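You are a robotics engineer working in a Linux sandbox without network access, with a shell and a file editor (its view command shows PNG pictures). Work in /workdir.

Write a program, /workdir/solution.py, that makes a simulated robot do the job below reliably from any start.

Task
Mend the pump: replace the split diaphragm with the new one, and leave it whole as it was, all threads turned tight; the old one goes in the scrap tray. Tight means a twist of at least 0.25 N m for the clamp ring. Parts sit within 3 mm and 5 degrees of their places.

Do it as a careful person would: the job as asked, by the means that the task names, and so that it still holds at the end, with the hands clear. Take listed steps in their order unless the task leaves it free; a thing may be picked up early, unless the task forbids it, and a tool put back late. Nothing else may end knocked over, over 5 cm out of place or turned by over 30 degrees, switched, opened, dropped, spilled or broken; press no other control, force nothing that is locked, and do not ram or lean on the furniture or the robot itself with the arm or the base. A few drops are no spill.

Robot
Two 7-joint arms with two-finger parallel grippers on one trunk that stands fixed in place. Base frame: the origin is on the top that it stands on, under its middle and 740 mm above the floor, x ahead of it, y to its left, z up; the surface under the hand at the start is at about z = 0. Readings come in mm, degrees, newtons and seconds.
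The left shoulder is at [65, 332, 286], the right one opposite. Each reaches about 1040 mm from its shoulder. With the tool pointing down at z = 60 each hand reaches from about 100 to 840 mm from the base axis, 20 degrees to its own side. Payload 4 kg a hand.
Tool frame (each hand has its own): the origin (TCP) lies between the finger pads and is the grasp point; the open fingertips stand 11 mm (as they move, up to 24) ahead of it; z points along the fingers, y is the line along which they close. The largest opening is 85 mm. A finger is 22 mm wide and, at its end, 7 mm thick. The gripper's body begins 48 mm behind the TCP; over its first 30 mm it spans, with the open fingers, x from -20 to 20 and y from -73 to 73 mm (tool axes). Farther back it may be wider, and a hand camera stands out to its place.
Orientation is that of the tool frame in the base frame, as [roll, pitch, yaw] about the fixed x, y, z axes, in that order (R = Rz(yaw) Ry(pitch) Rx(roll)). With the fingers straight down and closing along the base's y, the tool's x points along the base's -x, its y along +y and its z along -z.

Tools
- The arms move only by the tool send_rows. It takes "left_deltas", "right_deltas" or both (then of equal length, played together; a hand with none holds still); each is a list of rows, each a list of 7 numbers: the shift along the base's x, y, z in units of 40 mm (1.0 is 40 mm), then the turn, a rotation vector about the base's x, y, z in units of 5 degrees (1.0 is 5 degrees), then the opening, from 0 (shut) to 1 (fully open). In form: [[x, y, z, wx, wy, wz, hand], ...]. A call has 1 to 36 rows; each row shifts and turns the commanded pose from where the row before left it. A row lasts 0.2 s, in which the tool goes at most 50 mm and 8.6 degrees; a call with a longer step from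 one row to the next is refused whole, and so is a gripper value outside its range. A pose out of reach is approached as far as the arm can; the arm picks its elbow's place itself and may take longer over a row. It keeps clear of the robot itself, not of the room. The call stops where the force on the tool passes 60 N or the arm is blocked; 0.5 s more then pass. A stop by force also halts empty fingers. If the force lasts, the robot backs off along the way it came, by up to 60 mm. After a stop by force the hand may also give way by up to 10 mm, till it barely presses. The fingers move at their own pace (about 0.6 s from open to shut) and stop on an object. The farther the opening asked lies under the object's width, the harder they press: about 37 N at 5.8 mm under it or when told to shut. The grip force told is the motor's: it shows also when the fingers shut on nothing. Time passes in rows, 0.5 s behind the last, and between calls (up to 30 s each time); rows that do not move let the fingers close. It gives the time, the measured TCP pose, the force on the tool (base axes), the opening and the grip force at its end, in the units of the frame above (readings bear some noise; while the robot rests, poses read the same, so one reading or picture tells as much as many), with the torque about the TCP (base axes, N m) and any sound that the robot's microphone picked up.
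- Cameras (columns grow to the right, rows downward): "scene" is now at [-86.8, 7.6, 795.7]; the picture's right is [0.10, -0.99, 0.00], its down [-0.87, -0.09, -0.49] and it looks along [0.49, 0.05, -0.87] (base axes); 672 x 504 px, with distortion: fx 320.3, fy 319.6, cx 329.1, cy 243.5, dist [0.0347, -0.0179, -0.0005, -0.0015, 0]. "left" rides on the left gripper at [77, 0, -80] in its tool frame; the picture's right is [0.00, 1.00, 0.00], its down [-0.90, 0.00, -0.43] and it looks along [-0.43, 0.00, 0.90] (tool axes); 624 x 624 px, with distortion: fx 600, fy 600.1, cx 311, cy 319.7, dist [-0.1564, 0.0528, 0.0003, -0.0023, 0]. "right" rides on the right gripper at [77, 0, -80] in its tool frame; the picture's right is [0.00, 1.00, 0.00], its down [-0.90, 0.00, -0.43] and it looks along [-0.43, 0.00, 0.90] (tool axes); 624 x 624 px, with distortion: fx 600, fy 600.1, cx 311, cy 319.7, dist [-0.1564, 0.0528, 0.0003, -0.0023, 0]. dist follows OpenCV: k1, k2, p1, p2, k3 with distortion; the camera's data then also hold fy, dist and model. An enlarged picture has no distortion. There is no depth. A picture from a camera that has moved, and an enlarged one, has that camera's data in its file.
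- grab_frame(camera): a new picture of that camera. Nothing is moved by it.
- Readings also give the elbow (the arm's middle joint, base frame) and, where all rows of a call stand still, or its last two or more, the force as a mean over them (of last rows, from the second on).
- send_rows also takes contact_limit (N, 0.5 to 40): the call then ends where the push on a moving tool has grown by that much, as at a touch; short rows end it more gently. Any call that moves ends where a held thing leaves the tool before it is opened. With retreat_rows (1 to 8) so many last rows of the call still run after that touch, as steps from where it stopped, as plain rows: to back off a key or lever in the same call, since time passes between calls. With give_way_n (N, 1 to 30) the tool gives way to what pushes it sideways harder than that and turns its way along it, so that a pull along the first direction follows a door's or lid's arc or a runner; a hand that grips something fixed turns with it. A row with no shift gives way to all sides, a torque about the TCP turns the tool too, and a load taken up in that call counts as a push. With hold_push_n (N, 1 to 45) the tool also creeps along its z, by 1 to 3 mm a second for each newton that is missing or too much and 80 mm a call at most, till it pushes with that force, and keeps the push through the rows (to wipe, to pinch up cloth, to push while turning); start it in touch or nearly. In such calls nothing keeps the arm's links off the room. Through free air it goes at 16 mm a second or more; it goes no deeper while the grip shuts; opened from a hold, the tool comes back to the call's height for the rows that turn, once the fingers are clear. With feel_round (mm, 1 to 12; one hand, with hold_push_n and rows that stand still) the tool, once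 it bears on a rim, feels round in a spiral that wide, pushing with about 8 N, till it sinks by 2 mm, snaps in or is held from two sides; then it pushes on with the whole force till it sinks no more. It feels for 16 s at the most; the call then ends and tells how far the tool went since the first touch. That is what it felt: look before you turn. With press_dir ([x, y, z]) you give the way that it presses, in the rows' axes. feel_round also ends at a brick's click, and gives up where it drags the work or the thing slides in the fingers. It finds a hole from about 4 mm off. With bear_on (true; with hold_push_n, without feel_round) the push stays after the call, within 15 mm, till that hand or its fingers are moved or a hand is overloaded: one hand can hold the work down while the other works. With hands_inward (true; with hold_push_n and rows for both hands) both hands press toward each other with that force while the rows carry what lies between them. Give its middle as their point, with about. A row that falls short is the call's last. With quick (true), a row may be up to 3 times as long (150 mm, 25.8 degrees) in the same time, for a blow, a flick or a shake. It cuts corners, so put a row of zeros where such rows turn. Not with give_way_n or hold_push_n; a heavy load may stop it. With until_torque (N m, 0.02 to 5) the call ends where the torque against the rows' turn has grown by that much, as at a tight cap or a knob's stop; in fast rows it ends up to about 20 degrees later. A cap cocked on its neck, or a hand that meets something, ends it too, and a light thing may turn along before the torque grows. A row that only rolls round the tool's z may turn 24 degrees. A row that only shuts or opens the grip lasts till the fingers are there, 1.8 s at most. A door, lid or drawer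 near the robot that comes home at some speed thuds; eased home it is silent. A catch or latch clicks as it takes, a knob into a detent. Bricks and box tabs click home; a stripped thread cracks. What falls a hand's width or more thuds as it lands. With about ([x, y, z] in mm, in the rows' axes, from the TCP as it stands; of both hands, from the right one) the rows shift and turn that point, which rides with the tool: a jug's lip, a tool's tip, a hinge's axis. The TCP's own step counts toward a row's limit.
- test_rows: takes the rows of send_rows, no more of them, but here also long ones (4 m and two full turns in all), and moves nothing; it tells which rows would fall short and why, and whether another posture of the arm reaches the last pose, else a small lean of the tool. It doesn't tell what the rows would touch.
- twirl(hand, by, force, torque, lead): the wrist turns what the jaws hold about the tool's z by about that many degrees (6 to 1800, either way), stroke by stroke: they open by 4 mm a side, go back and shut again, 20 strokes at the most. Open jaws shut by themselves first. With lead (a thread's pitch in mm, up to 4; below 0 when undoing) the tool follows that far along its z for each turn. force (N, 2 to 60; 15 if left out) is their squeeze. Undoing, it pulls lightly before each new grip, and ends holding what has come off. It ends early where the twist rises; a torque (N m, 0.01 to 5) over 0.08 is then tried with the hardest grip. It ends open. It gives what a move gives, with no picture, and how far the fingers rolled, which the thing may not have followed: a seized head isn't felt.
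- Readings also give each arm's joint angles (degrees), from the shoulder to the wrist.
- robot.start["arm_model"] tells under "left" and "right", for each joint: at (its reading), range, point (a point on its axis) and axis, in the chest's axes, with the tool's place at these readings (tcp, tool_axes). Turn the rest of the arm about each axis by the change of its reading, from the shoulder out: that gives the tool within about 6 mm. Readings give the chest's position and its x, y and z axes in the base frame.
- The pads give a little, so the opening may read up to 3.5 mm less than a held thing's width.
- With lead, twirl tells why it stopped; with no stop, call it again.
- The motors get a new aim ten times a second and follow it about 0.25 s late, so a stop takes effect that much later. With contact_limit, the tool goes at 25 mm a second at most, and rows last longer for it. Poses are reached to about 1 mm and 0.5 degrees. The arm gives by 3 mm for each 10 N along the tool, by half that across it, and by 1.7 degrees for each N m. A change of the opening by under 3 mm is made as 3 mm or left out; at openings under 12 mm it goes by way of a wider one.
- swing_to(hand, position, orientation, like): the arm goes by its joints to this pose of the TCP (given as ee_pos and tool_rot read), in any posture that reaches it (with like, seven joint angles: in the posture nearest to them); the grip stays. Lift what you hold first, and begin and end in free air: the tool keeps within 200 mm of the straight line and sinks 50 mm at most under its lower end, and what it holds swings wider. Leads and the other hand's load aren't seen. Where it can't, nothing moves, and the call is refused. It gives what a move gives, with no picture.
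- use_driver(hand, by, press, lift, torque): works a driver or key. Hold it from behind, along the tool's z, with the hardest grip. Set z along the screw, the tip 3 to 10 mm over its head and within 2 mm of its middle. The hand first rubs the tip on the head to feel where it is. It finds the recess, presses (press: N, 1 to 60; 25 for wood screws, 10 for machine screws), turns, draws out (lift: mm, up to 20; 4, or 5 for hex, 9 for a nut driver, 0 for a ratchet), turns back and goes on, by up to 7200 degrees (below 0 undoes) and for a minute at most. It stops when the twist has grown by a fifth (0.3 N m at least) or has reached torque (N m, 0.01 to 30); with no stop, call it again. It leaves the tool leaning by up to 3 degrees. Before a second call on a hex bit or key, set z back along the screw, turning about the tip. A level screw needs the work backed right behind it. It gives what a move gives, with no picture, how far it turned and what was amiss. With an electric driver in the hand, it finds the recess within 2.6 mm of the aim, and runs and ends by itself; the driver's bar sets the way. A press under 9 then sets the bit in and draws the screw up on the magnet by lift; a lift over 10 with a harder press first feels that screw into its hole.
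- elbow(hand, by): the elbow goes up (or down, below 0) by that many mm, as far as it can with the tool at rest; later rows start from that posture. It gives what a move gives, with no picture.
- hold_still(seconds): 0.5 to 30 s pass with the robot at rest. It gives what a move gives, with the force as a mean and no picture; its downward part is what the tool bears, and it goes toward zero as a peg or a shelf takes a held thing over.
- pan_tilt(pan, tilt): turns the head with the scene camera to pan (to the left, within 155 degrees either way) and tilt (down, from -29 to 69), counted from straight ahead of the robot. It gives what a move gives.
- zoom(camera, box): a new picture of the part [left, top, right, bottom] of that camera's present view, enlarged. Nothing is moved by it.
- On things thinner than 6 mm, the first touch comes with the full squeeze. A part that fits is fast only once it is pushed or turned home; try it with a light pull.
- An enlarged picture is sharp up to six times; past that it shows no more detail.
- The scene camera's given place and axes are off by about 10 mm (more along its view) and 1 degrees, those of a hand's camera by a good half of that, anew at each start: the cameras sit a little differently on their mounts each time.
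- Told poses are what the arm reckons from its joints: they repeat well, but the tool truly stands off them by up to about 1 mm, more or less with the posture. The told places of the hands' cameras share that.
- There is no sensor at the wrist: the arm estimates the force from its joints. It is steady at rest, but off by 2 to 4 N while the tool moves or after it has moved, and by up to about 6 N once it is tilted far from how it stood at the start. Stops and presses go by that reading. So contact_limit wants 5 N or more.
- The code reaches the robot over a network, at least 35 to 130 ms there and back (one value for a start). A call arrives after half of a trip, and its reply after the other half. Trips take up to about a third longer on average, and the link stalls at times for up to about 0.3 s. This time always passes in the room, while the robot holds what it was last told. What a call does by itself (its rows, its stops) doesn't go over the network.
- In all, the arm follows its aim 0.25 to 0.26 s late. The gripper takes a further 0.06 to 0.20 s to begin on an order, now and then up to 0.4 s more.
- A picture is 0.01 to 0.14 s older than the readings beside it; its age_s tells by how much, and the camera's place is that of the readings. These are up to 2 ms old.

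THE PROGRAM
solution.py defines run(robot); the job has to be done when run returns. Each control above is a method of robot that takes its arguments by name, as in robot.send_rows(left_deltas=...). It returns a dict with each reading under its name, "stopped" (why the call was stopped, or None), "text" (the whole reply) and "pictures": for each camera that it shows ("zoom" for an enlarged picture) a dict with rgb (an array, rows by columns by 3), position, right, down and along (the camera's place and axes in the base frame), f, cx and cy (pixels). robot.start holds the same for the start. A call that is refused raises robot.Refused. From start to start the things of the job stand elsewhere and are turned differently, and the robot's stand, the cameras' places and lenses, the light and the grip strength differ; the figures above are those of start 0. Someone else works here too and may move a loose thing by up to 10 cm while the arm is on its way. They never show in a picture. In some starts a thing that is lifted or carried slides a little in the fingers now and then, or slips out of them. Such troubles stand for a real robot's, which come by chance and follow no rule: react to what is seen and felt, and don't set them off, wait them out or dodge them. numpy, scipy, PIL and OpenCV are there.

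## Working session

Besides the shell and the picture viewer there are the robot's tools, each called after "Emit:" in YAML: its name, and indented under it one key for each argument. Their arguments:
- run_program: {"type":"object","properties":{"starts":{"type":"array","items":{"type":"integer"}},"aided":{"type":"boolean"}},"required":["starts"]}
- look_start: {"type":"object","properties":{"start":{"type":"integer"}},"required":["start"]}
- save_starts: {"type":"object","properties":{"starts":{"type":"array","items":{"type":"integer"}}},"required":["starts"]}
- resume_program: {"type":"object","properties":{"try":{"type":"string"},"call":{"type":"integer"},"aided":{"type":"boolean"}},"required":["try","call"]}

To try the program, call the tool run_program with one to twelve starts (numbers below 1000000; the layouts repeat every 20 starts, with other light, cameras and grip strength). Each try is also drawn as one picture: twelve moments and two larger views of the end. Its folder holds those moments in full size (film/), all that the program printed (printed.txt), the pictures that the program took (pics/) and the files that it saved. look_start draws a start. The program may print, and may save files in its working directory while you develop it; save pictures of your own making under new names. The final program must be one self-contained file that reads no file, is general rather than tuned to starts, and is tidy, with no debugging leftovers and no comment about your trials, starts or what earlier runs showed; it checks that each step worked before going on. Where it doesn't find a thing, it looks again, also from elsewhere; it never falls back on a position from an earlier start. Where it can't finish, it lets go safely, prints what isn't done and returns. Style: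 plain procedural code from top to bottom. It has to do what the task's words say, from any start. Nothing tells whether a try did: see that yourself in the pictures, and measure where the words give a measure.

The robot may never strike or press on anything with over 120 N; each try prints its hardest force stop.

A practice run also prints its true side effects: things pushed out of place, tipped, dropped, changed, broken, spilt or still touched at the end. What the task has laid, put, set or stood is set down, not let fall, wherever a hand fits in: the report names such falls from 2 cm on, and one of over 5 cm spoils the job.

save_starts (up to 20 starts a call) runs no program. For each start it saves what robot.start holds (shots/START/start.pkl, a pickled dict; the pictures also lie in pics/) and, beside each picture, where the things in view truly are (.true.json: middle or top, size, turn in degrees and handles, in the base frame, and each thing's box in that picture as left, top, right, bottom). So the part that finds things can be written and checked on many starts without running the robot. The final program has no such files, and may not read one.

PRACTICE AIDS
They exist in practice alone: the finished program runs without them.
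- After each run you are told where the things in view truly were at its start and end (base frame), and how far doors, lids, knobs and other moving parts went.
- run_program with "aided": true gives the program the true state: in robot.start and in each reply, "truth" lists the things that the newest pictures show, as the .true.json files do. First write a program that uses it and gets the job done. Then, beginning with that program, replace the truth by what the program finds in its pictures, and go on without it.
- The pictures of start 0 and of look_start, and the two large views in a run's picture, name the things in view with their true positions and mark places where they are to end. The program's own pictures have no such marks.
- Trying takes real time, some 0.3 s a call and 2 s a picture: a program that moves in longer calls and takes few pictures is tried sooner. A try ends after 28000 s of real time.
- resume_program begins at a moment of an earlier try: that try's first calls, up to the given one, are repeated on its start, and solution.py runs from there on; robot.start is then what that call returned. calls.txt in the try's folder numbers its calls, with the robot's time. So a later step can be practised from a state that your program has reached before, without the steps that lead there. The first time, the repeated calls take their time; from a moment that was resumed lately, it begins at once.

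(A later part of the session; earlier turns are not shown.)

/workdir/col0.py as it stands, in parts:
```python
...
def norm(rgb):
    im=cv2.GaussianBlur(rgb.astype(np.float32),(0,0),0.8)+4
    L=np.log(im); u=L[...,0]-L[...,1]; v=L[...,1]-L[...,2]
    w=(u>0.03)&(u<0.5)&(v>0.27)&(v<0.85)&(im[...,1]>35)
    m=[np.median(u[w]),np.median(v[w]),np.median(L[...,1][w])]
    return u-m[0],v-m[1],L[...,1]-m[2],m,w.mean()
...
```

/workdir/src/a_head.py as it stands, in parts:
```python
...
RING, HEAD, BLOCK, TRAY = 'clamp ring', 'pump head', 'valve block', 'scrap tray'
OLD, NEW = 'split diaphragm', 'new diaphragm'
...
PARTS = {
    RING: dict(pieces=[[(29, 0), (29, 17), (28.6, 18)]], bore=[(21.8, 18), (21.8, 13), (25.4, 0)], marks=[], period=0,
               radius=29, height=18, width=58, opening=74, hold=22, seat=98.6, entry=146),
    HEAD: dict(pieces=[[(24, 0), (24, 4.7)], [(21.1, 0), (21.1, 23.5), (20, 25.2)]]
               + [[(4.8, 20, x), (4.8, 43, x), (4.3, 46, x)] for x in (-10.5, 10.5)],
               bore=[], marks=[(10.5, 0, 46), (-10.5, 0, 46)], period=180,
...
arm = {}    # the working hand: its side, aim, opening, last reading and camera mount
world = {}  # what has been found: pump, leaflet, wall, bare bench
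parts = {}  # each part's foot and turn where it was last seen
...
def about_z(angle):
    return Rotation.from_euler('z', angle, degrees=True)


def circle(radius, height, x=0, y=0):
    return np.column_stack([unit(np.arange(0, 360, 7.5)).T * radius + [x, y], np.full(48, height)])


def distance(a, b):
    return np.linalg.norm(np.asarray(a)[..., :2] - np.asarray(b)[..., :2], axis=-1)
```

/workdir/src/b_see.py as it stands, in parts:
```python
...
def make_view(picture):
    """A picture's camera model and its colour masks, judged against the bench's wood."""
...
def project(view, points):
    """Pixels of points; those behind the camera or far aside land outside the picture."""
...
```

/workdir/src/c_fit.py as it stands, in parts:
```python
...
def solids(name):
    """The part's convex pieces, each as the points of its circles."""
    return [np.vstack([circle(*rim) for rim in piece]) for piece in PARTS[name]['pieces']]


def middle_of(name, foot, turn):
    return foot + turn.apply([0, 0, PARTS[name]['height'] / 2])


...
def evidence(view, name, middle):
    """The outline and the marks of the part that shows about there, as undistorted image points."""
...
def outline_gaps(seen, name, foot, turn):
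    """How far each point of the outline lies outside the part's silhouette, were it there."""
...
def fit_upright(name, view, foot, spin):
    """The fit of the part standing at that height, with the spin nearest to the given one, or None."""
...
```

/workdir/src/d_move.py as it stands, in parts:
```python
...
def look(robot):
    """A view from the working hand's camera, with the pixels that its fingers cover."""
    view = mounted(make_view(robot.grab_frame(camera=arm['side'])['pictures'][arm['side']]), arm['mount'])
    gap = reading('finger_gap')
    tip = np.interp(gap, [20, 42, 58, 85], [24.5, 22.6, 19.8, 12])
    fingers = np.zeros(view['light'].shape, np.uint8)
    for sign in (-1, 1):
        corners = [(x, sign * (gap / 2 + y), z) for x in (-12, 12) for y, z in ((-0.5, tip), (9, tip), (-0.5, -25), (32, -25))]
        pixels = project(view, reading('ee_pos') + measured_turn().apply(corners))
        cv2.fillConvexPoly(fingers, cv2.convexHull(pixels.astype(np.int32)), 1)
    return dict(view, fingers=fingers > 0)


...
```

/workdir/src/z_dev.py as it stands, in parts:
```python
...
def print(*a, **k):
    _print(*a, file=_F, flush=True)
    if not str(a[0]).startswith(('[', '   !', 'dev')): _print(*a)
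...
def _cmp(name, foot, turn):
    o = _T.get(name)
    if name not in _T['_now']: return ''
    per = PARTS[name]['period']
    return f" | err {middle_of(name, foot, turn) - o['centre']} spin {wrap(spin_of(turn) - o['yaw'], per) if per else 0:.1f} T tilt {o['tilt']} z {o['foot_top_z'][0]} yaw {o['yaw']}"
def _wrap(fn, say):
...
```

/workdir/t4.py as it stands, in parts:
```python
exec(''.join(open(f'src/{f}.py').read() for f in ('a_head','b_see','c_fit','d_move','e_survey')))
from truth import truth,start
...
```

```bash
cd /workdir; cat src/f_job.py
```

```text
# ---------------------------------------------------------------- finding a part

def on_pump(name):
    return distance(parts[name]['foot'], world['pump']) < 45 and parts[name]['foot'][2] > 50


def spin_error(name):
    """How far the part is turned from the way it sat in the pump."""
    period = PARTS[name]['period']
    return wrap(spin_of(parts[name]['turn']) - world['spins'][name], period) if period else 0


def seated(name):
    part = parts[name]
    return (distance(part['foot'], world['pump']) < 3 and abs(part['foot'][2] - PARTS[name]['seat']) < 2.5
            and tilt_of(part['turn']) < 4)


def easiest(poses, opening, skip=(), cost=lambda pose: 0, back=60):
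    """Of the poses that the arm reaches, also drawn back, the one with room and the least strain."""
    poses = [pose for pose in poses if reachable(pose) and reachable(drawn_back(pose, back))]
    if not poses:
        return None
    room = np.minimum(hand_room(poses, opening, skip), hand_room([drawn_back(pose, 30) for pose in poses], opening, skip))
    strain = [abs(pose[4]) / 3 + abs(pose[3] - bearing(pose)) / 100 + cost(pose) for pose in poses]
    return poses[np.argmin(strain + np.maximum(12 - room, 0))]


def grip_pose(name):
    """The best pose in which to take the part as it stands, or None."""
    part, shape = parts[name], PARTS[name]
    pinch = part['foot'] + [0, 0, shape['hold'] - 15]
    spin = spin_of(part['turn'])
    headings = bearing(pinch) + wrap(spin + np.arange(0, 360, 15) - bearing(pinch))
    poses = [drawn_back(np.r_[pinch + [0, 0, abs(lean) / 15], heading, lean], 15)
             for lean in (0, 10, -10, 20, -20, 30, -30) for heading in headings]

    def cost(pose):
        if name == RING and on_pump(RING):
            return abs(pose[3] - bearing(pose) + STROKE) / 20
        at_pump = wrap(pose[3] + world['spins'].get(name, spin) - spin - bearing(world['pump']))
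        barbs_hidden = name == HEAD and abs(wrap(pose[3] - spin + 90, 180)) > 5
        return 1.5 * barbs_hidden + (abs(at_pump) / 100 + 5 * (abs(at_pump) > 135) if shape['period'] else 0)

    return easiest(poses, shape['opening'], [name], cost)


def view_pose(place, height):
    """A pose that looks down on the place from that height, or from as near as the arm gets."""
    shoulder = SHOULDERS[arm['side']][:2]
    span = np.clip(distance(place, shoulder), 235, np.sqrt(695 ** 2 - (height + WRIST_LENGTH - SHOULDERS['left'][2]) ** 2))
    spot = shoulder + span * unit(bearing(place))
    poses = [np.r_[spot, height + higher, bearing(place) + twist, 0] for higher in (0, 40, 80, 120) for twist in range(-135, 136, 15)]

    def cost(pose):
        aside = (place[:2] - spot) @ unit(pose[3])
        return (pose[2] - height) / 10 + abs(pose[3] - arm['aim'][3]) / 100 + aside / 10

    return easiest(poses, arm['opening'], cost=cost, back=0)


def believable(name, found):
    if found is None:
        return False
    if PARTS[name]['marks']:
        return found['marks'] > 0.7 and found['outline'] > 0.45
    return found['outline'] > (0.45 if found['foot'][2] > 50 or name == TRAY else 0.75)


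def look_closely(robot, name):
    """Go over where the part is thought to be and measure it. Returns whether it stands there."""
    for _ in range(3):
        part = parts[name]
        pose = None if name == TRAY else grip_pose(name)
        pose = None if pose is None else drawn_back(pose, 55)
        if pose is None or hand_room(pose, 85)[0] < 0:
            pose = view_pose(part['foot'], part['foot'][2] + 140)
        if not travel(robot, pose):
            return False
        view = look(robot)
        if name == OLD and on_pump(OLD):
            return True
        spin = spin_of(part['turn'])
        found = fit_upright(name, view, part['foot'], spin)
        if not believable(name, found):
            fits = [fit_upright(name, view, foot, spin) for foot, _ in part_candidates(view, name)[:3]]
            found = next((fit for fit in fits if believable(name, fit)), None)
        if not found:
            return False
        parts[name] = dict(found, view=view)
        if distance(found['foot'], part['foot']) < (25 if name == TRAY else 10):
            break
    return True


def guesses(robot, name):
    """Feet where the part may be: where it was, then what wider and wider looks turn up."""
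    last = parts.get(name)
    if last and not last.get('lost'):
        yield last['foot']
    centre = last['foot'] if last else np.r_[world['pump'], 0]
    spots = world['bench'][(world['bench'][:, :2] % 170 == 0).all(1)]
    spots = spots[(distance(spots, SHOULDERS[arm['side']]) < 800) & (distance(spots, world['pump']) < 600)]
    for count, spot in enumerate([centre] + sorted(spots, key=lambda spot: distance(spot, centre))):
        pose = view_pose(spot, 250)
        if pose is None:
            continue
        if not travel(robot, pose):
            return
        views = [look(robot)] + ([look_around(robot)] if count in (1, 4) else [])
        if name != TRAY and sample(views[0], views[0]['masks'][name], circle(18, 108, *world['pump'])).mean() > 0.25:
            yield np.r_[world['pump'], PARTS[name]['seat']]
        feet = [foot for view in views for foot, _ in part_candidates(view, name)]
        yield from sorted(feet, key=lambda foot: distance(foot, centre))[:3]


def locate(robot, name):
    """Find the part and measure it from close by. False only if the hand lost its load meanwhile."""
    load = arm['held']
    if not load and arm['opening'] < 85:
        set_opening(robot, 85)
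    turn = parts[name]['turn'] if name in parts else about_z(0)
    for foot in guesses(robot, name):
        parts[name] = dict(foot=foot, turn=turn)
        if look_closely(robot, name):
            return True
        parts[name]['lost'] = True
        if load != arm['held']:
            break
    if load != arm['held']:
        return False
    raise GiveUp(f'the {name} was not found')


# ---------------------------------------------------------------- taking, carrying and setting down

def close_on(robot, width):
    """Shut the fingers; returns whether something of that width is between them."""
    set_opening(robot, width - 8 if width > 20 else 0)
    arm['gap'] = float(reading('finger_gap'))
    return abs(arm['gap'] - width) < 4.5


def draw_back(robot, opening):
    set_opening(robot, opening)
    arm['held'] = None
    follow(robot, [drawn_back(arm['aim'], 55)], step=25)


def grasp(robot, name):
    """Close the fingers on the part that was just located. Returns whether they hold it."""
    part, shape = parts[name], PARTS[name]
    pose = grip_pose(name)
    if pose is None:
        raise GiveUp(f'the {name} is out of reach')
    arm['opening'] = shape['opening']
    if np.linalg.norm(drawn_back(pose, 55) - arm['aim']) > 15:
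        travel(robot, drawn_back(pose, 55))
    follow(robot, [drawn_back(pose, 45)] * 2)
    if follow(robot, [pose], step=5, contact_limit=10) or not close_on(robot, shape['width']):
        draw_back(robot, shape['opening'])
        return False
    arm['held'] = name
    note_load(part['foot'], part['turn'])
    arm['load_foot'][1] = 0
    return True


def lift(robot):
    """Raise the load gently until it is clear of what it stood on or in. Returns whether it is held."""
    name = arm['held']
    by = PARTS[name]['entry'] + 8 - load_pose()[0][2] if on_pump(name) else 20
    stuck = follow(robot, [raised(arm['aim'], max(by, 10))], step=5, contact_limit=20)
    if still_held() and stuck:
        lower(robot, by)
        draw_back(robot, PARTS[name]['opening'])
    return arm['held'] is not None


def pick_up(robot, name):
    if not grasp(robot, name):
        return False
    if name == RING and on_pump(RING):
        unscrew(robot)
    return still_held() and lift(robot)


def lower(robot, by):
    """Go down slowly, by that much at most. Returns whether the load touched something."""
    return bool(follow(robot, [raised(arm['aim'], -by)], step=2, contact_limit=6)) and still_held()


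def upright_lean():
    """The hand's lean at which its load stands upright."""
    axis = arm['load_turn'].apply([0, 0, 1])
    return np.degrees(np.arctan2(-axis[0], -axis[2]))


def resting_pose(place, level, heading, lean):
    """The hand's pose that has the load's middle over the place and its lowest point at the level."""
    name, turn = arm['held'], tool_turn([0, 0, 0, heading, lean])
    points = turn.apply(arm['load_turn'].apply(np.vstack(solids(name))) + arm['load_foot'])
    middle = turn.apply(middle_of(name, arm['load_foot'], arm['load_turn']))
    return np.r_[place[:2] - middle[:2], level - points[:, 2].min(), heading, lean]


def check_load(robot):
    """Measure how the load sits in the fingers. Returns whether that is known well."""
    name = arm['held']
    foot, turn = load_pose()
    seen = evidence(look(robot), name, middle_of(name, foot, turn))
    if not seen:
        return False
    if PARTS[name] is DIAPHRAGM:
        closing = measured_turn().apply([0, 1, 0])
        seen['squash'] = np.eye(3) - np.outer(closing, closing) * (1 - min(1, arm['gap'] / DIAPHRAGM['width']))
    as_taken, slid = (fit_part(name, [seen], foot, turn, firmness) for firmness in (3, 0.1))
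    found = slid if goodness(slid) > goodness(as_taken) + 0.2 else as_taken
    note_load(found['foot'], found['turn'])
    return found['outline'] > 0.6 or found['marks'] > 0.9


def set_down(robot, pose, skip_height=20):
    """Set the load down at the pose, by touch. Returns False if something was in the way."""
    name = arm['held']
    if not travel(robot, raised(pose, skip_height)):
        return True
    touched = lower(robot, skip_height + 8)
    if not arm['held']:
        return True
    if not touched or arm['aim'][2] > pose[2] + 12:
        follow(robot, [raised(pose, 40)])
        return not still_held()
    foot, turn = load_pose()
    level = TRAY_FLOOR if TRAY in parts and distance(foot, parts[TRAY]['foot']) < 50 else 0
    parts[name] = dict(foot=np.r_[foot[:2], level], turn=about_z(spin_of(turn)))
    draw_back(robot, PARTS[name]['opening'] + 6)
    return True


def free_spots():
    """Bare places on the bench, best first: near the pump, with room round them, easy to reach."""
    spots = world['bench']
    spans = distance(spots, SHOULDERS[arm['side']])
    strain = (distance(spots, world['pump']) + 8 * np.maximum(80 - room_at(spots), 0) + 4 * np.maximum(70 - world['margins'], 0)
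              + 4 * np.maximum(abs(spans - 460) - 160, 0))
    chosen = []
    for spot in spots[np.argsort(strain)[:600]]:
        if all(distance(spot, other) > 60 for other in chosen):
            chosen.append(spot)
    return chosen[:6]


def set_aside(robot):
    """Stand the load on a free place of the bench."""
    name = arm['held']
    twist = arm['aim'][3] - bearing(arm['aim'])
    for spot in free_spots():
        poses = [resting_pose(spot, 0, bearing(spot) + way, upright_lean()) for way in range(-135, 136, 15)]
        pose = easiest(poses, PARTS[name]['opening'], cost=lambda pose: abs(pose[3] - bearing(pose) - twist) / 80)
        if pose is not None and set_down(robot, pose):
            return
    raise GiveUp(f'there is no free place for the {name}')


def lay_in_tray(robot):
    if not locate(robot, TRAY):
        return
    tray = parts[TRAY]
    places = [tray['foot'] + tray['turn'].apply([x, y, 0]) for x in (0, -25, 25) for y in (0, -12, 12)]
    poses = [resting_pose(place, TRAY_FLOOR, bearing(place) + way, upright_lean() + lean)
             for place in places for way in range(-135, 136, 45) for lean in (0, 8, -8, 16, -16, 24, -24)]
    pose = easiest(poses, DIAPHRAGM['opening'], [TRAY],
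                   lambda pose: distance(pose, tray['foot']) / 20 + abs(pose[3] - arm['aim'][3]) / 80)
    if pose is None:
        raise GiveUp(f'the {TRAY} is out of reach')
    if not set_down(robot, pose):
        set_aside(robot)


def lower_into_pump(robot):
    """Let the load down into its seat, feeling for it nearby if it catches. Returns whether it let go."""
    name = arm['held']
    shape = PARTS[name]

    def over(height, offset=(0, 0)):
        heading = bearing(world['pump'])
        if shape['period']:
            spin = spin_of(tool_turn([0, 0, 0, 0, upright_lean()]) * arm['load_turn'])
            headings = heading + wrap(world['spins'][name] + np.arange(0, 360, shape['period']) - spin - heading)
            heading = next(way for way in headings if abs(way - heading) <= MOST_TWIST)
        return resting_pose(world['pump'] + offset, height, heading, upright_lean())

    if abs(upright_lean()) > 12 or not reachable(over(shape['seat'])):
        return False
    if not travel(robot, over(shape['entry'] + 14)):
        return True
    if not check_load(robot) or abs(upright_lean()) > 12:
        return False
    height = shape['entry'] + 4
    for offset in [np.zeros(2)] + [radius * unit(way) for radius in (1, 2) for way in range(0, 360, 60)]:
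        follow(robot, [over(max(height, load_pose()[0][2]), offset), over(height, offset)], step=8)
        touched = still_held() and lower(robot, height - shape['seat'] + 5)
        if not arm['held']:
            return True
        foot, turn = load_pose()
        if touched and foot[2] < shape['seat'] + 3:
            parts[name] = dict(foot=np.r_[world['pump'], shape['seat']], turn=about_z(spin_of(turn)))
            draw_back(robot, shape['opening'])
            return True
        height = foot[2] + 3
        follow(robot, [raised(arm['aim'], 3)])
    follow(robot, [over(shape['entry'] + 14)], step=5)
    return not still_held()


# ---------------------------------------------------------------- the clamp ring's thread

def turn_ring(robot, by, turn_step=8, **options):
    """Turn the hand about the pump's axis, following the thread's lead."""
    return follow(robot, [arm['aim'] + [0, 0, by / 360 * THREAD_PITCH, by, 0]], turn_step=turn_step, **options)


def regrip_ring(robot, twist):
    """Open, turn the hand back to that twist, and take the ring again."""
    set_opening(robot, PARTS[RING]['opening'])
    follow(robot, [np.r_[world['pump'], arm['aim'][2], bearing(world['pump']) + twist, 0]])
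    if not close_on(robot, PARTS[RING]['width']):
        raise GiveUp(f'the {RING} was not between the fingers')


def unscrew(robot):
    """Turn the held ring, stroke by stroke, until a light pull lifts it."""
    for _ in range(14):
        low = arm['aim']
        if not follow(robot, [raised(low, 6)], step=1.5, contact_limit=8) or not still_held():
            return
        follow(robot, [low])
        if low[3] > bearing(world['pump']):
            regrip_ring(robot, -STROKE)
        turn_ring(robot, bearing(world['pump']) + STROKE - arm['aim'][3])
    raise GiveUp(f'the {RING} does not come off')


def feel_tight(robot):
    """Turn on by small steps, reading the twist at rest. Returns whether the ring came tight."""
    twists = []
    for _ in range(9):
        turn_ring(robot, -2)
        twists.append(reading('moment')[2])
        if len(twists) > 2 and (min(twists[-2:]) > 3 * TIGHT_TORQUE or max(twists) < TIGHT_TORQUE):
            break
    return np.mean(twists[-3:]) > 1.7 * TIGHT_TORQUE


def screw_on(robot):
    """Run the ring down its thread and tighten it."""
    hold = PARTS[RING]['hold']
    arm['opening'] = PARTS[RING]['opening']
    start = np.r_[world['pump'], parts[RING]['foot'][2] + hold, bearing(world['pump']) + STROKE, 0]
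    travel(robot, np.r_[start[:2], max(arm['aim'][2], 180), start[3:]])
    if follow(robot, [start], step=5, contact_limit=10):
        raise GiveUp(f'the fingers did not get round the {RING}')
    end = bearing(world['pump']) - STROKE
    for _ in range(9):
        regrip_ring(robot, STROKE)
        while arm['aim'][3] > end + 1:
            to_go = (arm['aim'][2] - hold - RING_TIGHT_FOOT) / THREAD_PITCH * 360
            if to_go > 200:
                stopped = turn_ring(robot, -min(arm['aim'][3] - end, to_go - 190), until_torque=0.4)
            else:
                stopped = turn_ring(robot, end - arm['aim'][3], turn_step=3, until_torque=0.3)
            if (stopped or reading('moment')[2] > TIGHT_TORQUE) and feel_tight(robot):
                parts[RING]['foot'][2] = RING_TIGHT_FOOT
                draw_back(robot, 85)
                return
    raise GiveUp(f'the {RING} does not come tight')


def straighten_head(robot):
    """Turn the head back by its top, where it stands out of the loose ring, if it has been dragged round."""
    for _ in range(3):
        locate(robot, HEAD)
        error = spin_error(HEAD)
        if abs(error) < 2:
            return
        arm['opening'] = PARTS[HEAD]['opening']
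        pose = np.r_[world['pump'], parts[RING]['foot'][2] + PARTS[RING]['height'] + 24, arm['aim'][3], 0]
        if not follow(robot, [pose], step=5, contact_limit=10) and close_on(robot, PARTS[HEAD]['width']):
            follow(robot, [pose - [0, 0, 0, error, 0]], turn_step=3)
        draw_back(robot, 85)


# ---------------------------------------------------------------- the job

def take_off(robot, name):
    """Take the part off the pump and stand it on the bench."""
    for attempt in range(TRIES):
        locate(robot, name)
        if attempt == 0 and PARTS[name]['period']:
            spin = spin_of(parts[name]['turn'])
            world['spins'][name] = spin - wrap(spin - world['yaw'], PARTS[name]['period'] / 2)
        if not on_pump(name):
            return
        if pick_up(robot, name):
            set_aside(robot)
    raise GiveUp(f'the {name} could not be taken off')


def scrap(robot):
    """Take the split diaphragm out and lay it in the tray."""
    for _ in range(TRIES):
        locate(robot, OLD)
        part = parts[OLD]
        if not on_pump(OLD) and sample(part['view'], part['view']['masks'][TRAY], circle(25, 8, *part['foot'][:2])).mean() > 0.7:
            return
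        if pick_up(robot, OLD):
            lay_in_tray(robot)
    raise GiveUp(f'the {OLD} could not be laid in the tray')


def put_in(robot, name):
    """Seat the part in the pump, turned as the one that came out was."""
    for _ in range(TRIES):
        locate(robot, name)
        if seated(name) and abs(spin_error(name)) < 3.5:
            return
        if pick_up(robot, name) and not lower_into_pump(robot):
            set_aside(robot)
    raise GiveUp(f'the {name} could not be seated')


def tighten(robot):
    straighten_head(robot)
    screw_on(robot)
    locate(robot, RING)
    locate(robot, HEAD)
    if not seated(HEAD) or abs(spin_error(HEAD)) > 4.5:
        raise GiveUp(f'the {HEAD} does not sit as it did')


def clear_off(robot):
    """Set down what is still held, open the fingers and raise the hand."""
    if arm['held'] and still_held() and not lower(robot, 3):
        set_aside(robot)
    draw_back(robot, max(arm['opening'], float(reading('finger_gap')) + 10))
    follow(robot, [np.r_[arm['aim'][:2], max(arm['aim'][2], 240), arm['aim'][3:]]])


def run(robot):
    steps = [('find the pump', get_ready, ())]
    steps += [(f'take off the {name}', take_off, (name,)) for name in (RING, HEAD, BLOCK)]
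    steps += [(f'lay the {OLD} in the {TRAY}', scrap, ())]
    steps += [(f'put in the {name}', put_in, (name,)) for name in (NEW, BLOCK, HEAD, RING)]
    steps += [(f'tighten the {RING}', tighten, ())]
    for store in (arm, world, parts):
        store.clear()
    world['spins'] = {}
    for number, (_, step, arguments) in enumerate(steps):
        try:
            step(robot, *arguments)
        except (GiveUp, robot.Refused) as trouble:
            print(f'Stopped: {trouble}. Not done:', '; '.join(entry[0] for entry in steps[number:]) + '.')
            break
    else:
        print('The pump is mended.')
    if arm:
        try:
            clear_off(robot)
        except (GiveUp, robot.Refused) as trouble:
            print(f'The hand is not clear: {trouble}.')
```

```bash
cd /workdir; for s in 1 6 8; do echo == $s; cut -c1-200 runs/015_start$s/dev.txt | grep -v turn_ring | head -70; done; cat viz.py truth.py
```

```text
== 1
[None|-1] untwist_arm left [ 453.3  -81.1  334.2 -179.9    0.1] j [ 47.5  37.3   3.1  48.5  -1.8  94.2 134.8]
[1|-1] park left [ 325.8  262.1  390.  -148.1    0. ] j [ 26.5  -5.8  10.8  96.7   1.1  89.  132.4]
[3|-1] untwist_arm right [ 400.1 -483.3  417.5 -159.5    0. ] j [ -21.8    8.     3.1   77.5   -0.3   94.4 -134.7]
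[17|6] solve_mount n=7 bolts=[4, 3, 4, 2, 2, 2, 4] [   1.43    6.33    8.47   -0.65    0.37   -0.27  403.78 -233.17  134.79] err 0.19 truth [403.0, -233.0, 123.0] -45.0
[19|7] locate clamp ring [ 403.5 -233.1   92. ] tilt 0 fit 0.86 m0.0 | err [ 0.5 -0.1  0. ] spin 0.0 T tilt 0 z 92.0 yaw -45.0
[22|7] grasp clamp ring True aim [ 403.5 -233.1  114.  -105.2    0. ] gap 57.5 20.1
[53|7] lower clamp ring True foot [ -44.1 -157.    -1. ] F [ 0.2  0.9 -0.1] at [-0.4 -0.2]
[58|8] locate clamp ring [ 359.4 -388.8    0. ] tilt 0 fit 0.81 m0.0 | err [0.4 0.2 0. ] spin 0.0 T tilt 0 z 0.0 yaw 45.0
[60|9] locate pump head [ 403.5 -232.8  100. ] tilt 0 fit 0.98 m1.0 | err [0.5 0.2 0. ] spin -0.2 T tilt 0 z 100.0 yaw -45.0
[63|9] grasp pump head True aim [ 403.5 -232.8  129.    44.8    0. ] gap 42.5 25.0
[66|9] lower pump head True foot [136.3 -97.   -0.1] F [-0.2  0.7  0.5] at [ 0.1 -0.1]
[71|10] locate pump head [ 539.6 -330.    -0. ] tilt 0 fit 0.97 m1.0 | err [-0.4 -0.  -0. ] spin -0.1 T tilt 0 z 0.0 yaw -74.0
[73|11] locate valve block [ 403.2 -232.9   92. ] tilt 0 fit 0.75 m1.0 | err [ 0.2  0.1 -0.5] spin -0.4 T tilt 0 z 92.0 yaw -45.0
[76|11] grasp valve block True aim [ 403.2 -232.9  125.5    5.6    0. ] gap 34.5 20.5
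[79|11] lower valve block True foot [  16.  -246.8   -0.3] F [-0.1  0.8  0.4] at [-0.2  0.2]
[84|12] locate valve block [ 419.6 -479.8    0. ] tilt 0 fit 0.89 m1.0 | err [ 0.6  0.2 -0.5] spin -0.4 T tilt 0 z 0.0 yaw -73.0
[86|13] locate split diaphragm [ 403.8 -233.2   88. ] tilt 0 fit -1.00 m-1.0 | err [ 0.8 -0.2  0. ] spin 0.0 T tilt 0 z 88.0 yaw -45.0
[89|13] grasp split diaphragm True aim [ 403.8 -233.2  120.    14.8    0. ] gap 10.0 25.7
[92|14] locate scrap tray [233.8 -20.3   0. ] tilt 0 fit 0.70 m0.0 | err [0.8 0.7 0. ] spin -0.1 T tilt 0 z 0.0 yaw -45.0
[94|14] lower split diaphragm True foot [-170.4  212.8    3.8] F [-0.1  0.5  1.3] at [-0.4 -0.1]
[99|15] locate split diaphragm [232.8 -20.8   4. ] tilt 0 fit 1.00 m0.0 | err [-0.2  0.2 -0. ] spin 0.0 T tilt 0 z 4.0 yaw 2.0
[103|17] locate new diaphragm [ 536.6 -424.2    0. ] tilt 0 fit 1.00 m0.0 | err [-0.4 -0.2  0. ] spin 0.0 T tilt 0 z 0.0 yaw 16.0
[106|17] grasp new diaphragm True aim [ 536.6 -424.2   32.   -10.5    0. ] gap 10.5 25.6
[109|18] check_load new diaphragm True [ 0.4 -0.4 31.9] tilt 0.8 fits [(1.0, 0.0, 0.8), (1.0, 0.0, 2.7)] [ 0.2 -0.1  0.5] | err [ 0.1  0.3 -0.1] spin 0.0 T tilt 0 z 114.0 yaw 43.0
[111|18] lower new diaphragm True foot [-0.2  0.2 88.3] F [-0.9  0.4  0.4] at [-0.2  0.2]
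[116|19] locate new diaphragm [ 401.7 -233.6   88. ] tilt 0 fit 0.88 m0.0 | err [-1.3 -0.6 -0. ] spin 0.0 T tilt 0 z 88.0 yaw 43.0
[118|20] locate valve block [ 419.6 -479.5    0. ] tilt 0 fit 0.89 m1.0 | err [ 0.6  0.5 -0.5] spin -0.5 T tilt 0 z 0.0 yaw -73.0
[121|20] grasp valve block True aim [ 419.6 -479.5   33.5  -22.5    0. ] gap 34.5 20.6
[124|21] check_load valve block True [ 0.3 -0.1 33.1] tilt 0.3 fits [(0.71, 0.6, 0.3), (0.71, 0.6, 0.7)] [0.  0.1 0.2] | err [ 0.4 -0.  -0.6] spin -0.4 T tilt 0 z 122.0 yaw -45.0
[126|21] lower valve block True foot [-0.1 -0.1 91.8] F [0.4 1.  0.5] at [-0.1 -0.1]
[131|22] locate valve block [ 404.2 -233.3   92. ] tilt 0 fit 0.74 m1.0 | err [ 0.2 -0.3 -0.5] spin -0.1 T tilt 0 z 92.0 yaw -45.0
[133|23] locate pump head [ 540.  -330.2   -0. ] tilt 0 fit 0.97 m1.0 | err [ 0.  -0.2 -0. ] spin -0.5 T tilt 0 z 0.0 yaw -74.0
[136|23] grasp pump head True aim [ 540.  -330.2   29.    15.5    0. ] gap 42.5 25.7
   !stop 138 stopped in row 5 (right hand): the held thing left the tool; the commanded pose is now the measured one
[143|25] look_closely pump head FAILED
[148|28] look_closely pump head FAILED
[150|29] look_closely pump head FAILED
[154|31] look_closely pump head FAILED
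[158|33] look_closely pump head FAILED
[163|36] look_closely pump head FAILED
[165|37] look_closely pump head FAILED
[167|38] look_closely pump head FAILED
[173|41] look_closely pump head FAILED
[177|43] look_closely pump head FAILED
   ! 196 send_rows ['right hand out of reach, approached as far as the arm can: row 31 (row 31: the arm would meet the other arm; short by 8.0 mm and 0.0 degrees)']
   ! 197 send_rows ['right hand out of reach, approached as far as the arm can: row 1 (row 1: the arm would meet the other arm; short by 7.0 mm and 1.0 degrees)']
Stopped: there is no free way for the hand. Not done: put in the pump head; put in the clamp ring; tighten the clamp ring.
   !stop 200 stopped in row 3 (right hand): the arm was blocked (hand on the other arm); the commanded pose is now the measured one
calls 201 pics 54 clock 432.7 real 362
== 6
[None|-1] untwist_arm right [372.   54.3 301.1 180.2   0. ] j [ 51.7  26.1   1.5  73.7  -0.7  80.3 130. ]
[1|-1] park right [ 255.9 -141.1  390.   173.7    0. ] j [ 44.4  -5.9   0.5  96.9   0.2  88.9 129.8]
[3|-1] untwist_arm left [398.4 536.  351.7 166.5  -0.1] j [ -29.4   11.5    2.5   85.3   -0.4   83.3 -134.5]
[17|6] solve_mount n=7 bolts=[3, 3, 2, 3, 2, 3, 4] [  -3.87   -0.75   -0.17   -0.09    0.2     0.32  482.78  508.69 -134.94] err 0.19 truth [481.0, 509.0, 123.0] 45.0
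[19|7] locate clamp ring [482.5 509.1  92. ] tilt 0 fit 0.83 m0.0 | err [1.5 0.1 0. ] spin 0.0 T tilt 0 z 92.0 yaw 45.0
[22|7] grasp clamp ring True aim [482.5 509.1 114.  -89.9   0. ] gap 58.0 23.3
[53|7] lower clamp ring True foot [ -32.5 -158.7   -0.9] F [0.2 0.5 1.2] at [0.3 0. ]
[58|8] look_closely clamp ring FAILED
[62|10] look_closely clamp ring FAILED
[67|13] look_closely clamp ring FAILED
[69|14] look_closely clamp ring FAILED
[73|16] look_closely clamp ring FAILED
[80|20] look_closely clamp ring FAILED
[82|21] look_closely clamp ring FAILED
[86|23] look_closely clamp ring FAILED
Stopped: there is no free way for the hand. Not done: take off the clamp ring; take off the pump head; take off the valve block; lay the split diaphragm in the scrap tray; put in the new diaphragm; pu
calls 101 pics 30 clock 227.7 real 211
== 8
[2|-1] untwist_arm right [ 364.5 -279.6  377.3  144.9    0.2] j [ 17.5  -1.1   8.1  94.7   0.2  86.2 135.5]
[3|-1] park right [ 255.9 -522.9  390.    90.     0. ] j [ -5.7  -7.4  33.7  97.    4.1  89.6 129.2]
[3|-1] untwist_arm left [ 543.2   18.8  327.3 -179.9   -0. ] j [ 26.3  39.3 -16.1  47.4  10.1  94.2 141.8]
[17|6] solve_mount n=6 bolts=[3, 2, 3, 2, 3, 3] [   9.66    2.77   -9.75   -0.35   -0.49   -0.29  269.28 -150.55   89.76] err 0.11 truth [270.0, -150.0, 123.0] -90.0
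[19|7] locate clamp ring [ 268.9 -150.7   92. ] tilt 0 fit 0.86 m0.0 | err [-1.1 -0.7  0. ] spin 0.0 T tilt 0 z 92.0 yaw -90.0
[22|7] grasp clamp ring True aim [ 268.9 -150.7  114.  -180.2    0. ] gap 58.1 24.5
[53|7] lower clamp ring True foot [-159.7  -30.     0.2] F [ 1.  -0.8  0. ] at [-0.3 -0.5]
[58|8] look_closely clamp ring FAILED
[62|10] look_closely clamp ring FAILED
[67|13] locate clamp ring [ 108.5 -180.3    0. ] tilt 0 fit 0.82 m0.0 | err [-1.5 -0.3  0. ] spin 0.0 T tilt 0 z 0.0 yaw 6.0
[69|14] locate pump head [ 268.3 -150.9  100. ] tilt 0 fit 1.00 m1.0 | err [-0.7 -0.9  0. ] spin 0.1 T tilt 0 z 100.0 yaw -89.0
[72|14] grasp pump head True aim [ 268.3 -150.9  129.     1.1    0. ] gap 42.5 30.4
[75|14] lower pump head True foot [-119.5  110.2   -0.1] F [ 0.4 -0.7  1.5] at [-0.2 -0.3]
[80|15] locate pump head [149.5 -40.8  -0. ] tilt 0 fit 0.78 m1.0 | err [-0.5 -0.8 -0. ] spin -0.6 T tilt 0 z 0.0 yaw -106.0
[82|16] locate valve block [ 268.4 -150.7   92. ] tilt 0 fit 0.74 m1.0 | err [-0.6 -0.7 -0.5] spin -0.2 T tilt 0 z 92.0 yaw -90.0
[85|16] grasp valve block True aim [ 268.4 -150.7  125.5  -69.2    0. ] gap 34.7 24.1
[88|16] lower valve block True foot [ 90.7 130.3  -0.2] F [ 0.7 -1.2  0.7] at [ 0.  -0.1]
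[93|17] locate valve block [359.3 -20.5   0. ] tilt 0 fit 0.78 m1.0 | err [-0.7 -0.5 -0.5] spin -0.3 T tilt 0 z 0.0 yaw -71.0
[95|18] locate split diaphragm [ 269.3 -150.5   88. ] tilt 0 fit -1.00 m-1.0 | err [ 0.3 -0.5  0. ] spin 0.0 T tilt 0 z 88.0 yaw -90.0
[98|18] grasp split diaphragm True aim [ 269.3 -150.5  120.   -60.2    0. ] gap 10.1 30.8
[101|19] locate scrap tray [299.7 119.4  -0. ] tilt 0 fit 0.79 m0.0 | err [-0.3 -0.6 -0. ] spin -0.9 T tilt 0 z 0.0 yaw -90.0
[103|19] lower split diaphragm True foot [ 30.7 269.9   3.7] F [ 0.8 -0.2  1.3] at [ 0.2 -0.2]
[108|20] look_closely split diaphragm FAILED
[112|22] look_closely split diaphragm FAILED
[114|23] look_closely split diaphragm FAILED
[119|26] look_closely split diaphragm FAILED
[121|27] look_closely split diaphragm FAILED
[123|28] look_closely split diaphragm FAILED
[127|30] look_closely split diaphragm FAILED
[129|31] look_closely split diaphragm FAILED
[132|32] look_closely split diaphragm FAILED
Stopped: there is no free way for the hand. Not done: lay the split diaphragm in the scrap tray; put in the new diaphragm; put in the valve block; put in the pump head; put in the clamp ring; tighten 
calls 135 pics 33 clock 287.8 real 261
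def overlay(rgb,view,name,foot,turn,size=400,label=''):
    im=rgb[:,:,::-1].copy(); im=np.clip(im*(150/np.percentile(im,70)),0,255).astype(np.uint8)
    mid=middle_of(name,foot,turn); seen=evidence(view,name,mid)
    c,_=cv2.findContours(view['fingers'].astype(np.uint8),cv2.RETR_LIST,cv2.CHAIN_APPROX_NONE); cv2.drawContours(im,c,-1,(255,255,0),1)
    if seen:
        g=outline_gaps(view,seen,name,foot,turn)
        px=project(view,view['centre']+100*np.c_[seen['outline'],np.ones(len(g))]@view['axes'].T)
        for q,d in zip(px,g): cv2.circle(im,(int(round(q[0])),int(round(q[1]))),1,(0,255,0) if abs(d)<0.7 else (255,0,255),-1)
        for q in seen['mark_pixels']: cv2.circle(im,(int(round(q[0])),int(round(q[1]))),2,(0,255,255),-1)
    for x,prof in PARTS[name]['pieces']:
        for r,z in prof:
            for q in project(view,turn.apply(circle(r,z,x))+foot): cv2.circle(im,(int(round(q[0])),int(round(q[1]))),0,(255,255,255),-1)
    h=int(min(311,max(60,1.7*PARTS[name]['radius']*600/np.linalg.norm(mid-view['centre']))))
    c=np.clip(project(view,mid).astype(int),h,623-h); im=cv2.resize(im[c[1]-h:c[1]+h,c[0]-h:c[0]+h],(size,size),interpolation=cv2.INTER_CUBIC)
    cv2.putText(im,label,(4,14),0,0.45,(0,0,255),1); return im
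def sheet(ims,cols,out='v/a.png'):
    ims=list(ims)
    while len(ims)%cols: ims.append(np.zeros_like(ims[0]))
    cv2.imwrite(out,np.vstack([np.hstack(ims[i:i+cols]) for i in range(0,len(ims),cols)]))
import json,glob,pickle
def truth(i):
    T={}
    for f in sorted(glob.glob(f'shots/{i}/pics/*.true.json')):
        for t in json.load(open(f))['things']: T[t['name']]=t
    return T
def start(i): return pickle.load(open(f'shots/{i}/start.pkl','rb'))
if __name__=='__main__':
  for i in range(20):
    T=truth(i); s=start(i)
    f=lambda n:(tuple(int(x) for x in T[n]['centre'][:2])+(int(T[n]['yaw']),)) if n in T else None
    print(i,'pump',f('pump head') or f('clamp ring'),'new',f('new diaphragm'),'tray',f('scrap tray'),'leaf',f('pump leaflet'),'L',[int(x) for x in s['left_ee_pos']],'R',[int(x) for x in s['right_ee_pos']],s['head pan, tilt'])
```

```bash
cd /workdir; cat > viz.py <<'EOF'
import pickle, sys
exec(open('/workdir/src/a_head.py').read())
for _f in ('b_see','c_fit','d_move','e_survey','f_job'): exec(open(f'/workdir/src/{_f}.py').read())
np.set_printoptions(precision=1, suppress=True, linewidth=200)
_cache={}
def load(run):
    if run not in _cache: _cache[run]=pickle.load(open(f'/workdir/runs/{run}/log.pkl','rb'))
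    return _cache[run]
class _R:
    def __init__(s,pic,cam): s.pic=pic; s.cam=cam
    def grab_frame(s,camera): return {'pictures':{camera:s.pic}}
def restore(run,i):
    e=load(run)[i]; rgb=cv2.imdecode(e['png'],1); pic=dict(e['pic'],rgb=rgb)
    arm.clear(); arm.update(e['arm']); parts.clear(); parts.update({k:dict(v) for k,v in e['parts'].items()}); world.clear(); world.update(e['world'])
    view=look(_R(pic,e['cam'])) if e['cam']==arm['side'] else make_view(pic)
    return e,rgb,view,{t['name']:t for t in e['truth']}
def bright(rgb):
    im=rgb[:,:,::-1].copy(); return np.clip(im*(150/np.percentile(im,70)),0,255).astype(np.uint8)
def overlay(rgb,view,name,foot,turn,size=400,label='',mask=False):
    im=bright(rgb)
    if mask: im[view['masks'][name]]=(im[view['masks'][name]]*0.4+np.array([0,150,0])).astype(np.uint8)
    mid=middle_of(name,foot,turn); seen=evidence(view,name,mid)
    c,_=cv2.findContours(view['fingers'].astype(np.uint8),cv2.RETR_LIST,cv2.CHAIN_APPROX_NONE); cv2.drawContours(im,c,-1,(255,255,0),1)
    if seen:
        g=outline_gaps(seen,name,foot,turn)
        px=project(view,view['centre']+100*np.c_[seen['outline'],np.ones(len(g))]@view['axes'].T)
        for q,d in zip(px,g): cv2.circle(im,(int(round(q[0])),int(round(q[1]))),1,(0,255,0) if abs(d)<0.6+PARTS[name]['radius']/60 else (255,0,255),-1)
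        for q in seen['mark_pixels']: cv2.circle(im,(int(round(q[0])),int(round(q[1]))),2,(0,255,255),-1)
    for s in solids(name):
        for q in project(view,turn.apply(s)+foot): cv2.circle(im,(int(round(q[0])),int(round(q[1]))),0,(255,255,255),-1)
    h=int(min(311,max(60,1.7*PARTS[name]['radius']*600/np.linalg.norm(mid-view['centre']))))
    c=np.clip(project(view,mid).astype(int),h,623-h); im=cv2.resize(im[c[1]-h:c[1]+h,c[0]-h:c[0]+h],(size,size),interpolation=cv2.INTER_CUBIC)
    cv2.putText(im,label,(4,14),0,0.45,(0,0,255),1); return im
def sheet(ims,cols,out='/workdir/v/a.png'):
    ims=list(ims)
    while len(ims)%cols: ims.append(np.zeros_like(ims[0]))
    cv2.imwrite(out,np.vstack([np.hstack(ims[i:i+cols]) for i in range(0,len(ims),cols)]))
def tfoot(t): return np.r_[t['centre'][:2],t['foot_top_z'][0]]
EOF
cat > t5.py <<'EOF'
from viz import *
ims=[]
for run,i,n in (('015_start6',8,RING),('015_start15',8,RING),('015_start8',8,RING),('015_start4',8,RING),('015_start8',20,OLD),('015_start8',22,OLD)):
    e,rgb,view,T=restore(run,i)
    f=fit_upright(n,view,parts[n]['foot'],0)
    print(run,i,f and (f['foot'],f['outline']),tfoot(T[n]))
    f=f or dict(foot=tfoot(T[n]),turn=about_z(0))
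    ims.append(overlay(rgb,view,n,f['foot'],f['turn'],label=run,mask=n==OLD))
sheet(ims,3)
EOF
python3 t5.py
```

```text
015_start6 8 (array([450.8, 350.2,   0. ]), np.float64(0.6625)) [450. 350.   0.]
015_start15 8 (array([ 389.7, -430.6,    0. ]), np.float64(0.61875)) [ 390. -430.    0.]
015_start8 8 (array([ 108.6, -180.5,    0. ]), np.float64(0.74375)) [ 110. -180.    0.]
015_start4 8 (array([ 160. , -649.6,    0. ]), np.float64(0.75)) [ 160. -650.    0.]
015_start8 20 (array([299.3, 119.5,   4. ]), np.float64(0.6375)) [300. 120.   4.]
015_start8 22 (array([297.5, 120.5,  -0. ]), np.float64(0.5625)) [300. 120.   4.]
```

View /workdir/v/a.png

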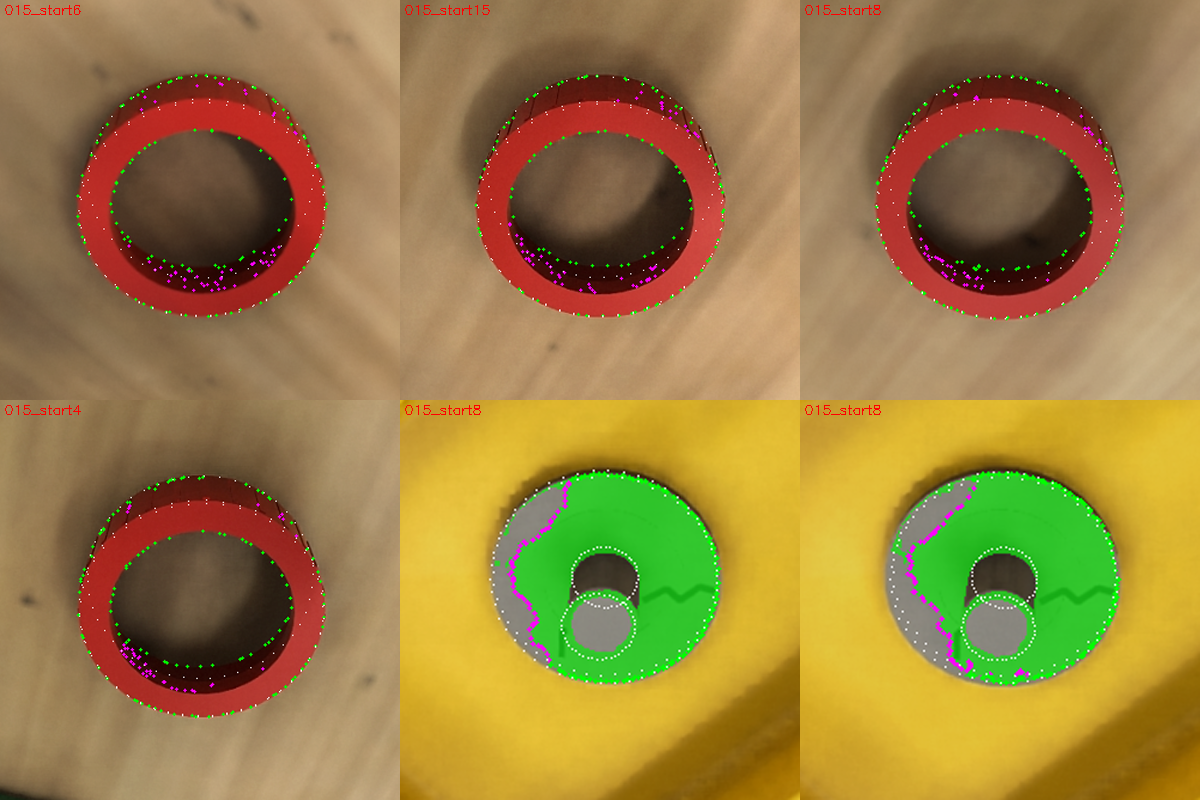

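```bash
cd /workdir; ls runs/015_start1; cat > t6.py <<'EOF'
from viz import *
ims=[]
for run,i in (('015_start1',25),('015_start1',28),('015_start1',13),('015_start1',19),('015_start12',20),('015_start1',11)):
    e,rgb,view,T=restore(run,i)
    ims.append(cv2.resize(bright(rgb),(450,450),interpolation=cv2.INTER_AREA))
    if i==25: print(T[HEAD])
sheet(ims,3)
EOF
python3 t6.py
```

```text
calls.txt
dev.txt
film
film.png
log.pkl
pics
printed.txt
solution.py
{'name': 'pump head', 'centre': [482.0, -326.0, 21.0], 'size': [49.0, 49.0, 46.0], 'yaw': -81.0, 'tilt': 99, 'foot_top_z': [-6.0, 49.0]}
```

View /workdir/v/a.png

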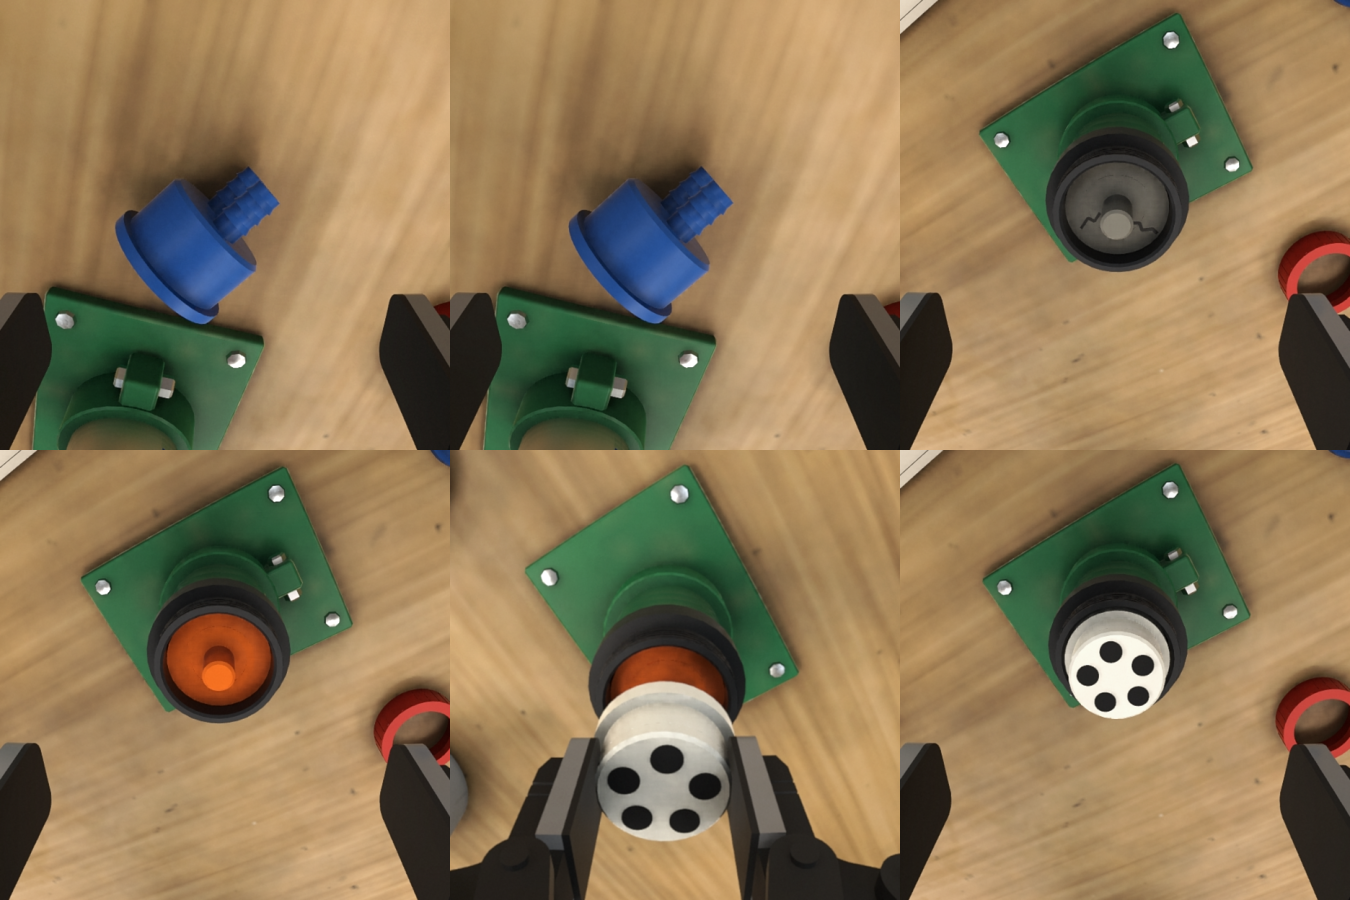

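```bash
cd /workdir; cat > t7.py <<'EOF'
from viz import *
import glob,collections
np.set_printoptions(precision=2)
def uvl(rgb):
    log = np.log(cv2.GaussianBlur(rgb.astype(np.float32), (0, 0), 0.8) + 4)
    u, v, light = log[..., 0] - log[..., 1], log[..., 1] - log[..., 2], log[..., 1]
    woody = (u > 0.03) & (u < 0.5) & (v > 0.27) & (v < 0.85) & (light > 3.5)
    w=[np.median(c[woody]) for c in (u,v,light)]
    return u-w[0],v-w[1],light-w[2],w,woody.mean()
def sil(view,name,foot,turn):
    m=np.zeros((624,624),np.uint8)
    for s in solids(name): cv2.fillConvexPoly(m,cv2.convexHull(project(view,turn.apply(s)+foot).astype(np.int32)),1)
    if PARTS[name]['bore']:
        h=np.ones_like(m)
        for rim in PARTS[name]['bore']:
            k=np.zeros_like(m); cv2.fillConvexPoly(k,cv2.convexHull(project(view,turn.apply(circle(*rim))+foot).astype(np.int32)),1); h&=k
        m&=1-h
    return m>0
for name in (RING,NEW,OLD,BLOCK,HEAD):
  print(name)
  for d in sorted(glob.glob('runs/01[345]*')):
    run=d.split('/')[1]; A=[];W=[]
    for i,e in enumerate(load(run)):
        if i<7 or e['cam']=='scene': continue
        T={t['name']:t for t in e['truth']}
        if name not in T or T[name]['tilt']>3: continue
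        t=T[name]; foot=tfoot(t)
        if distance(foot,e['arm']['aim'])>60 or 50<foot[2]<101: continue
        e,rgb,view,T=restore(run,i)
        m=ndimage.binary_erosion(sil(view,name,foot,about_z(t['yaw'])),iterations=7)&~ndimage.binary_dilation(view['fingers'],iterations=4)
        u,v,l,w,fr=uvl(rgb)
        if name==BLOCK: m&=l>-1.3
        A.append(np.c_[u[m],v[m],l[m]]); W.append(w)
    if A:
        A=np.vstack(A); print(' ',run,len(W),'u',np.percentile(A[:,0],[1,50,99]),'v',np.percentile(A[:,1],[1,50,99]),'l',np.percentile(A[:,2],[1,50,99]),'wood',np.mean(W,0))
EOF
python3 t7.py
```

```text
clamp ring
  013_start0 3 u [0.46 1.09 1.42] v [-0.35 -0.19  0.13] l [-2.52 -1.23 -0.46] wood [0.16 0.34 4.9 ]Traceback (most recent call last):
  File "/workdir/t7.py", line 23, in <module>
    for i,e in enumerate(load(run)):
                         ~~~~^^^^^
  File "/workdir/viz.py", line 7, in load
    if run not in _cache: _cache[run]=pickle.load(open(f'/workdir/runs/{run}/log.pkl','rb'))
                                                  ~~~~^^^^^^^^^^^^^^^^^^^^^^^^^^^^^^^^^^^^^
FileNotFoundError: [Errno 2] No such file or directory: '/workdir/runs/014_start0/log.pkl'
```

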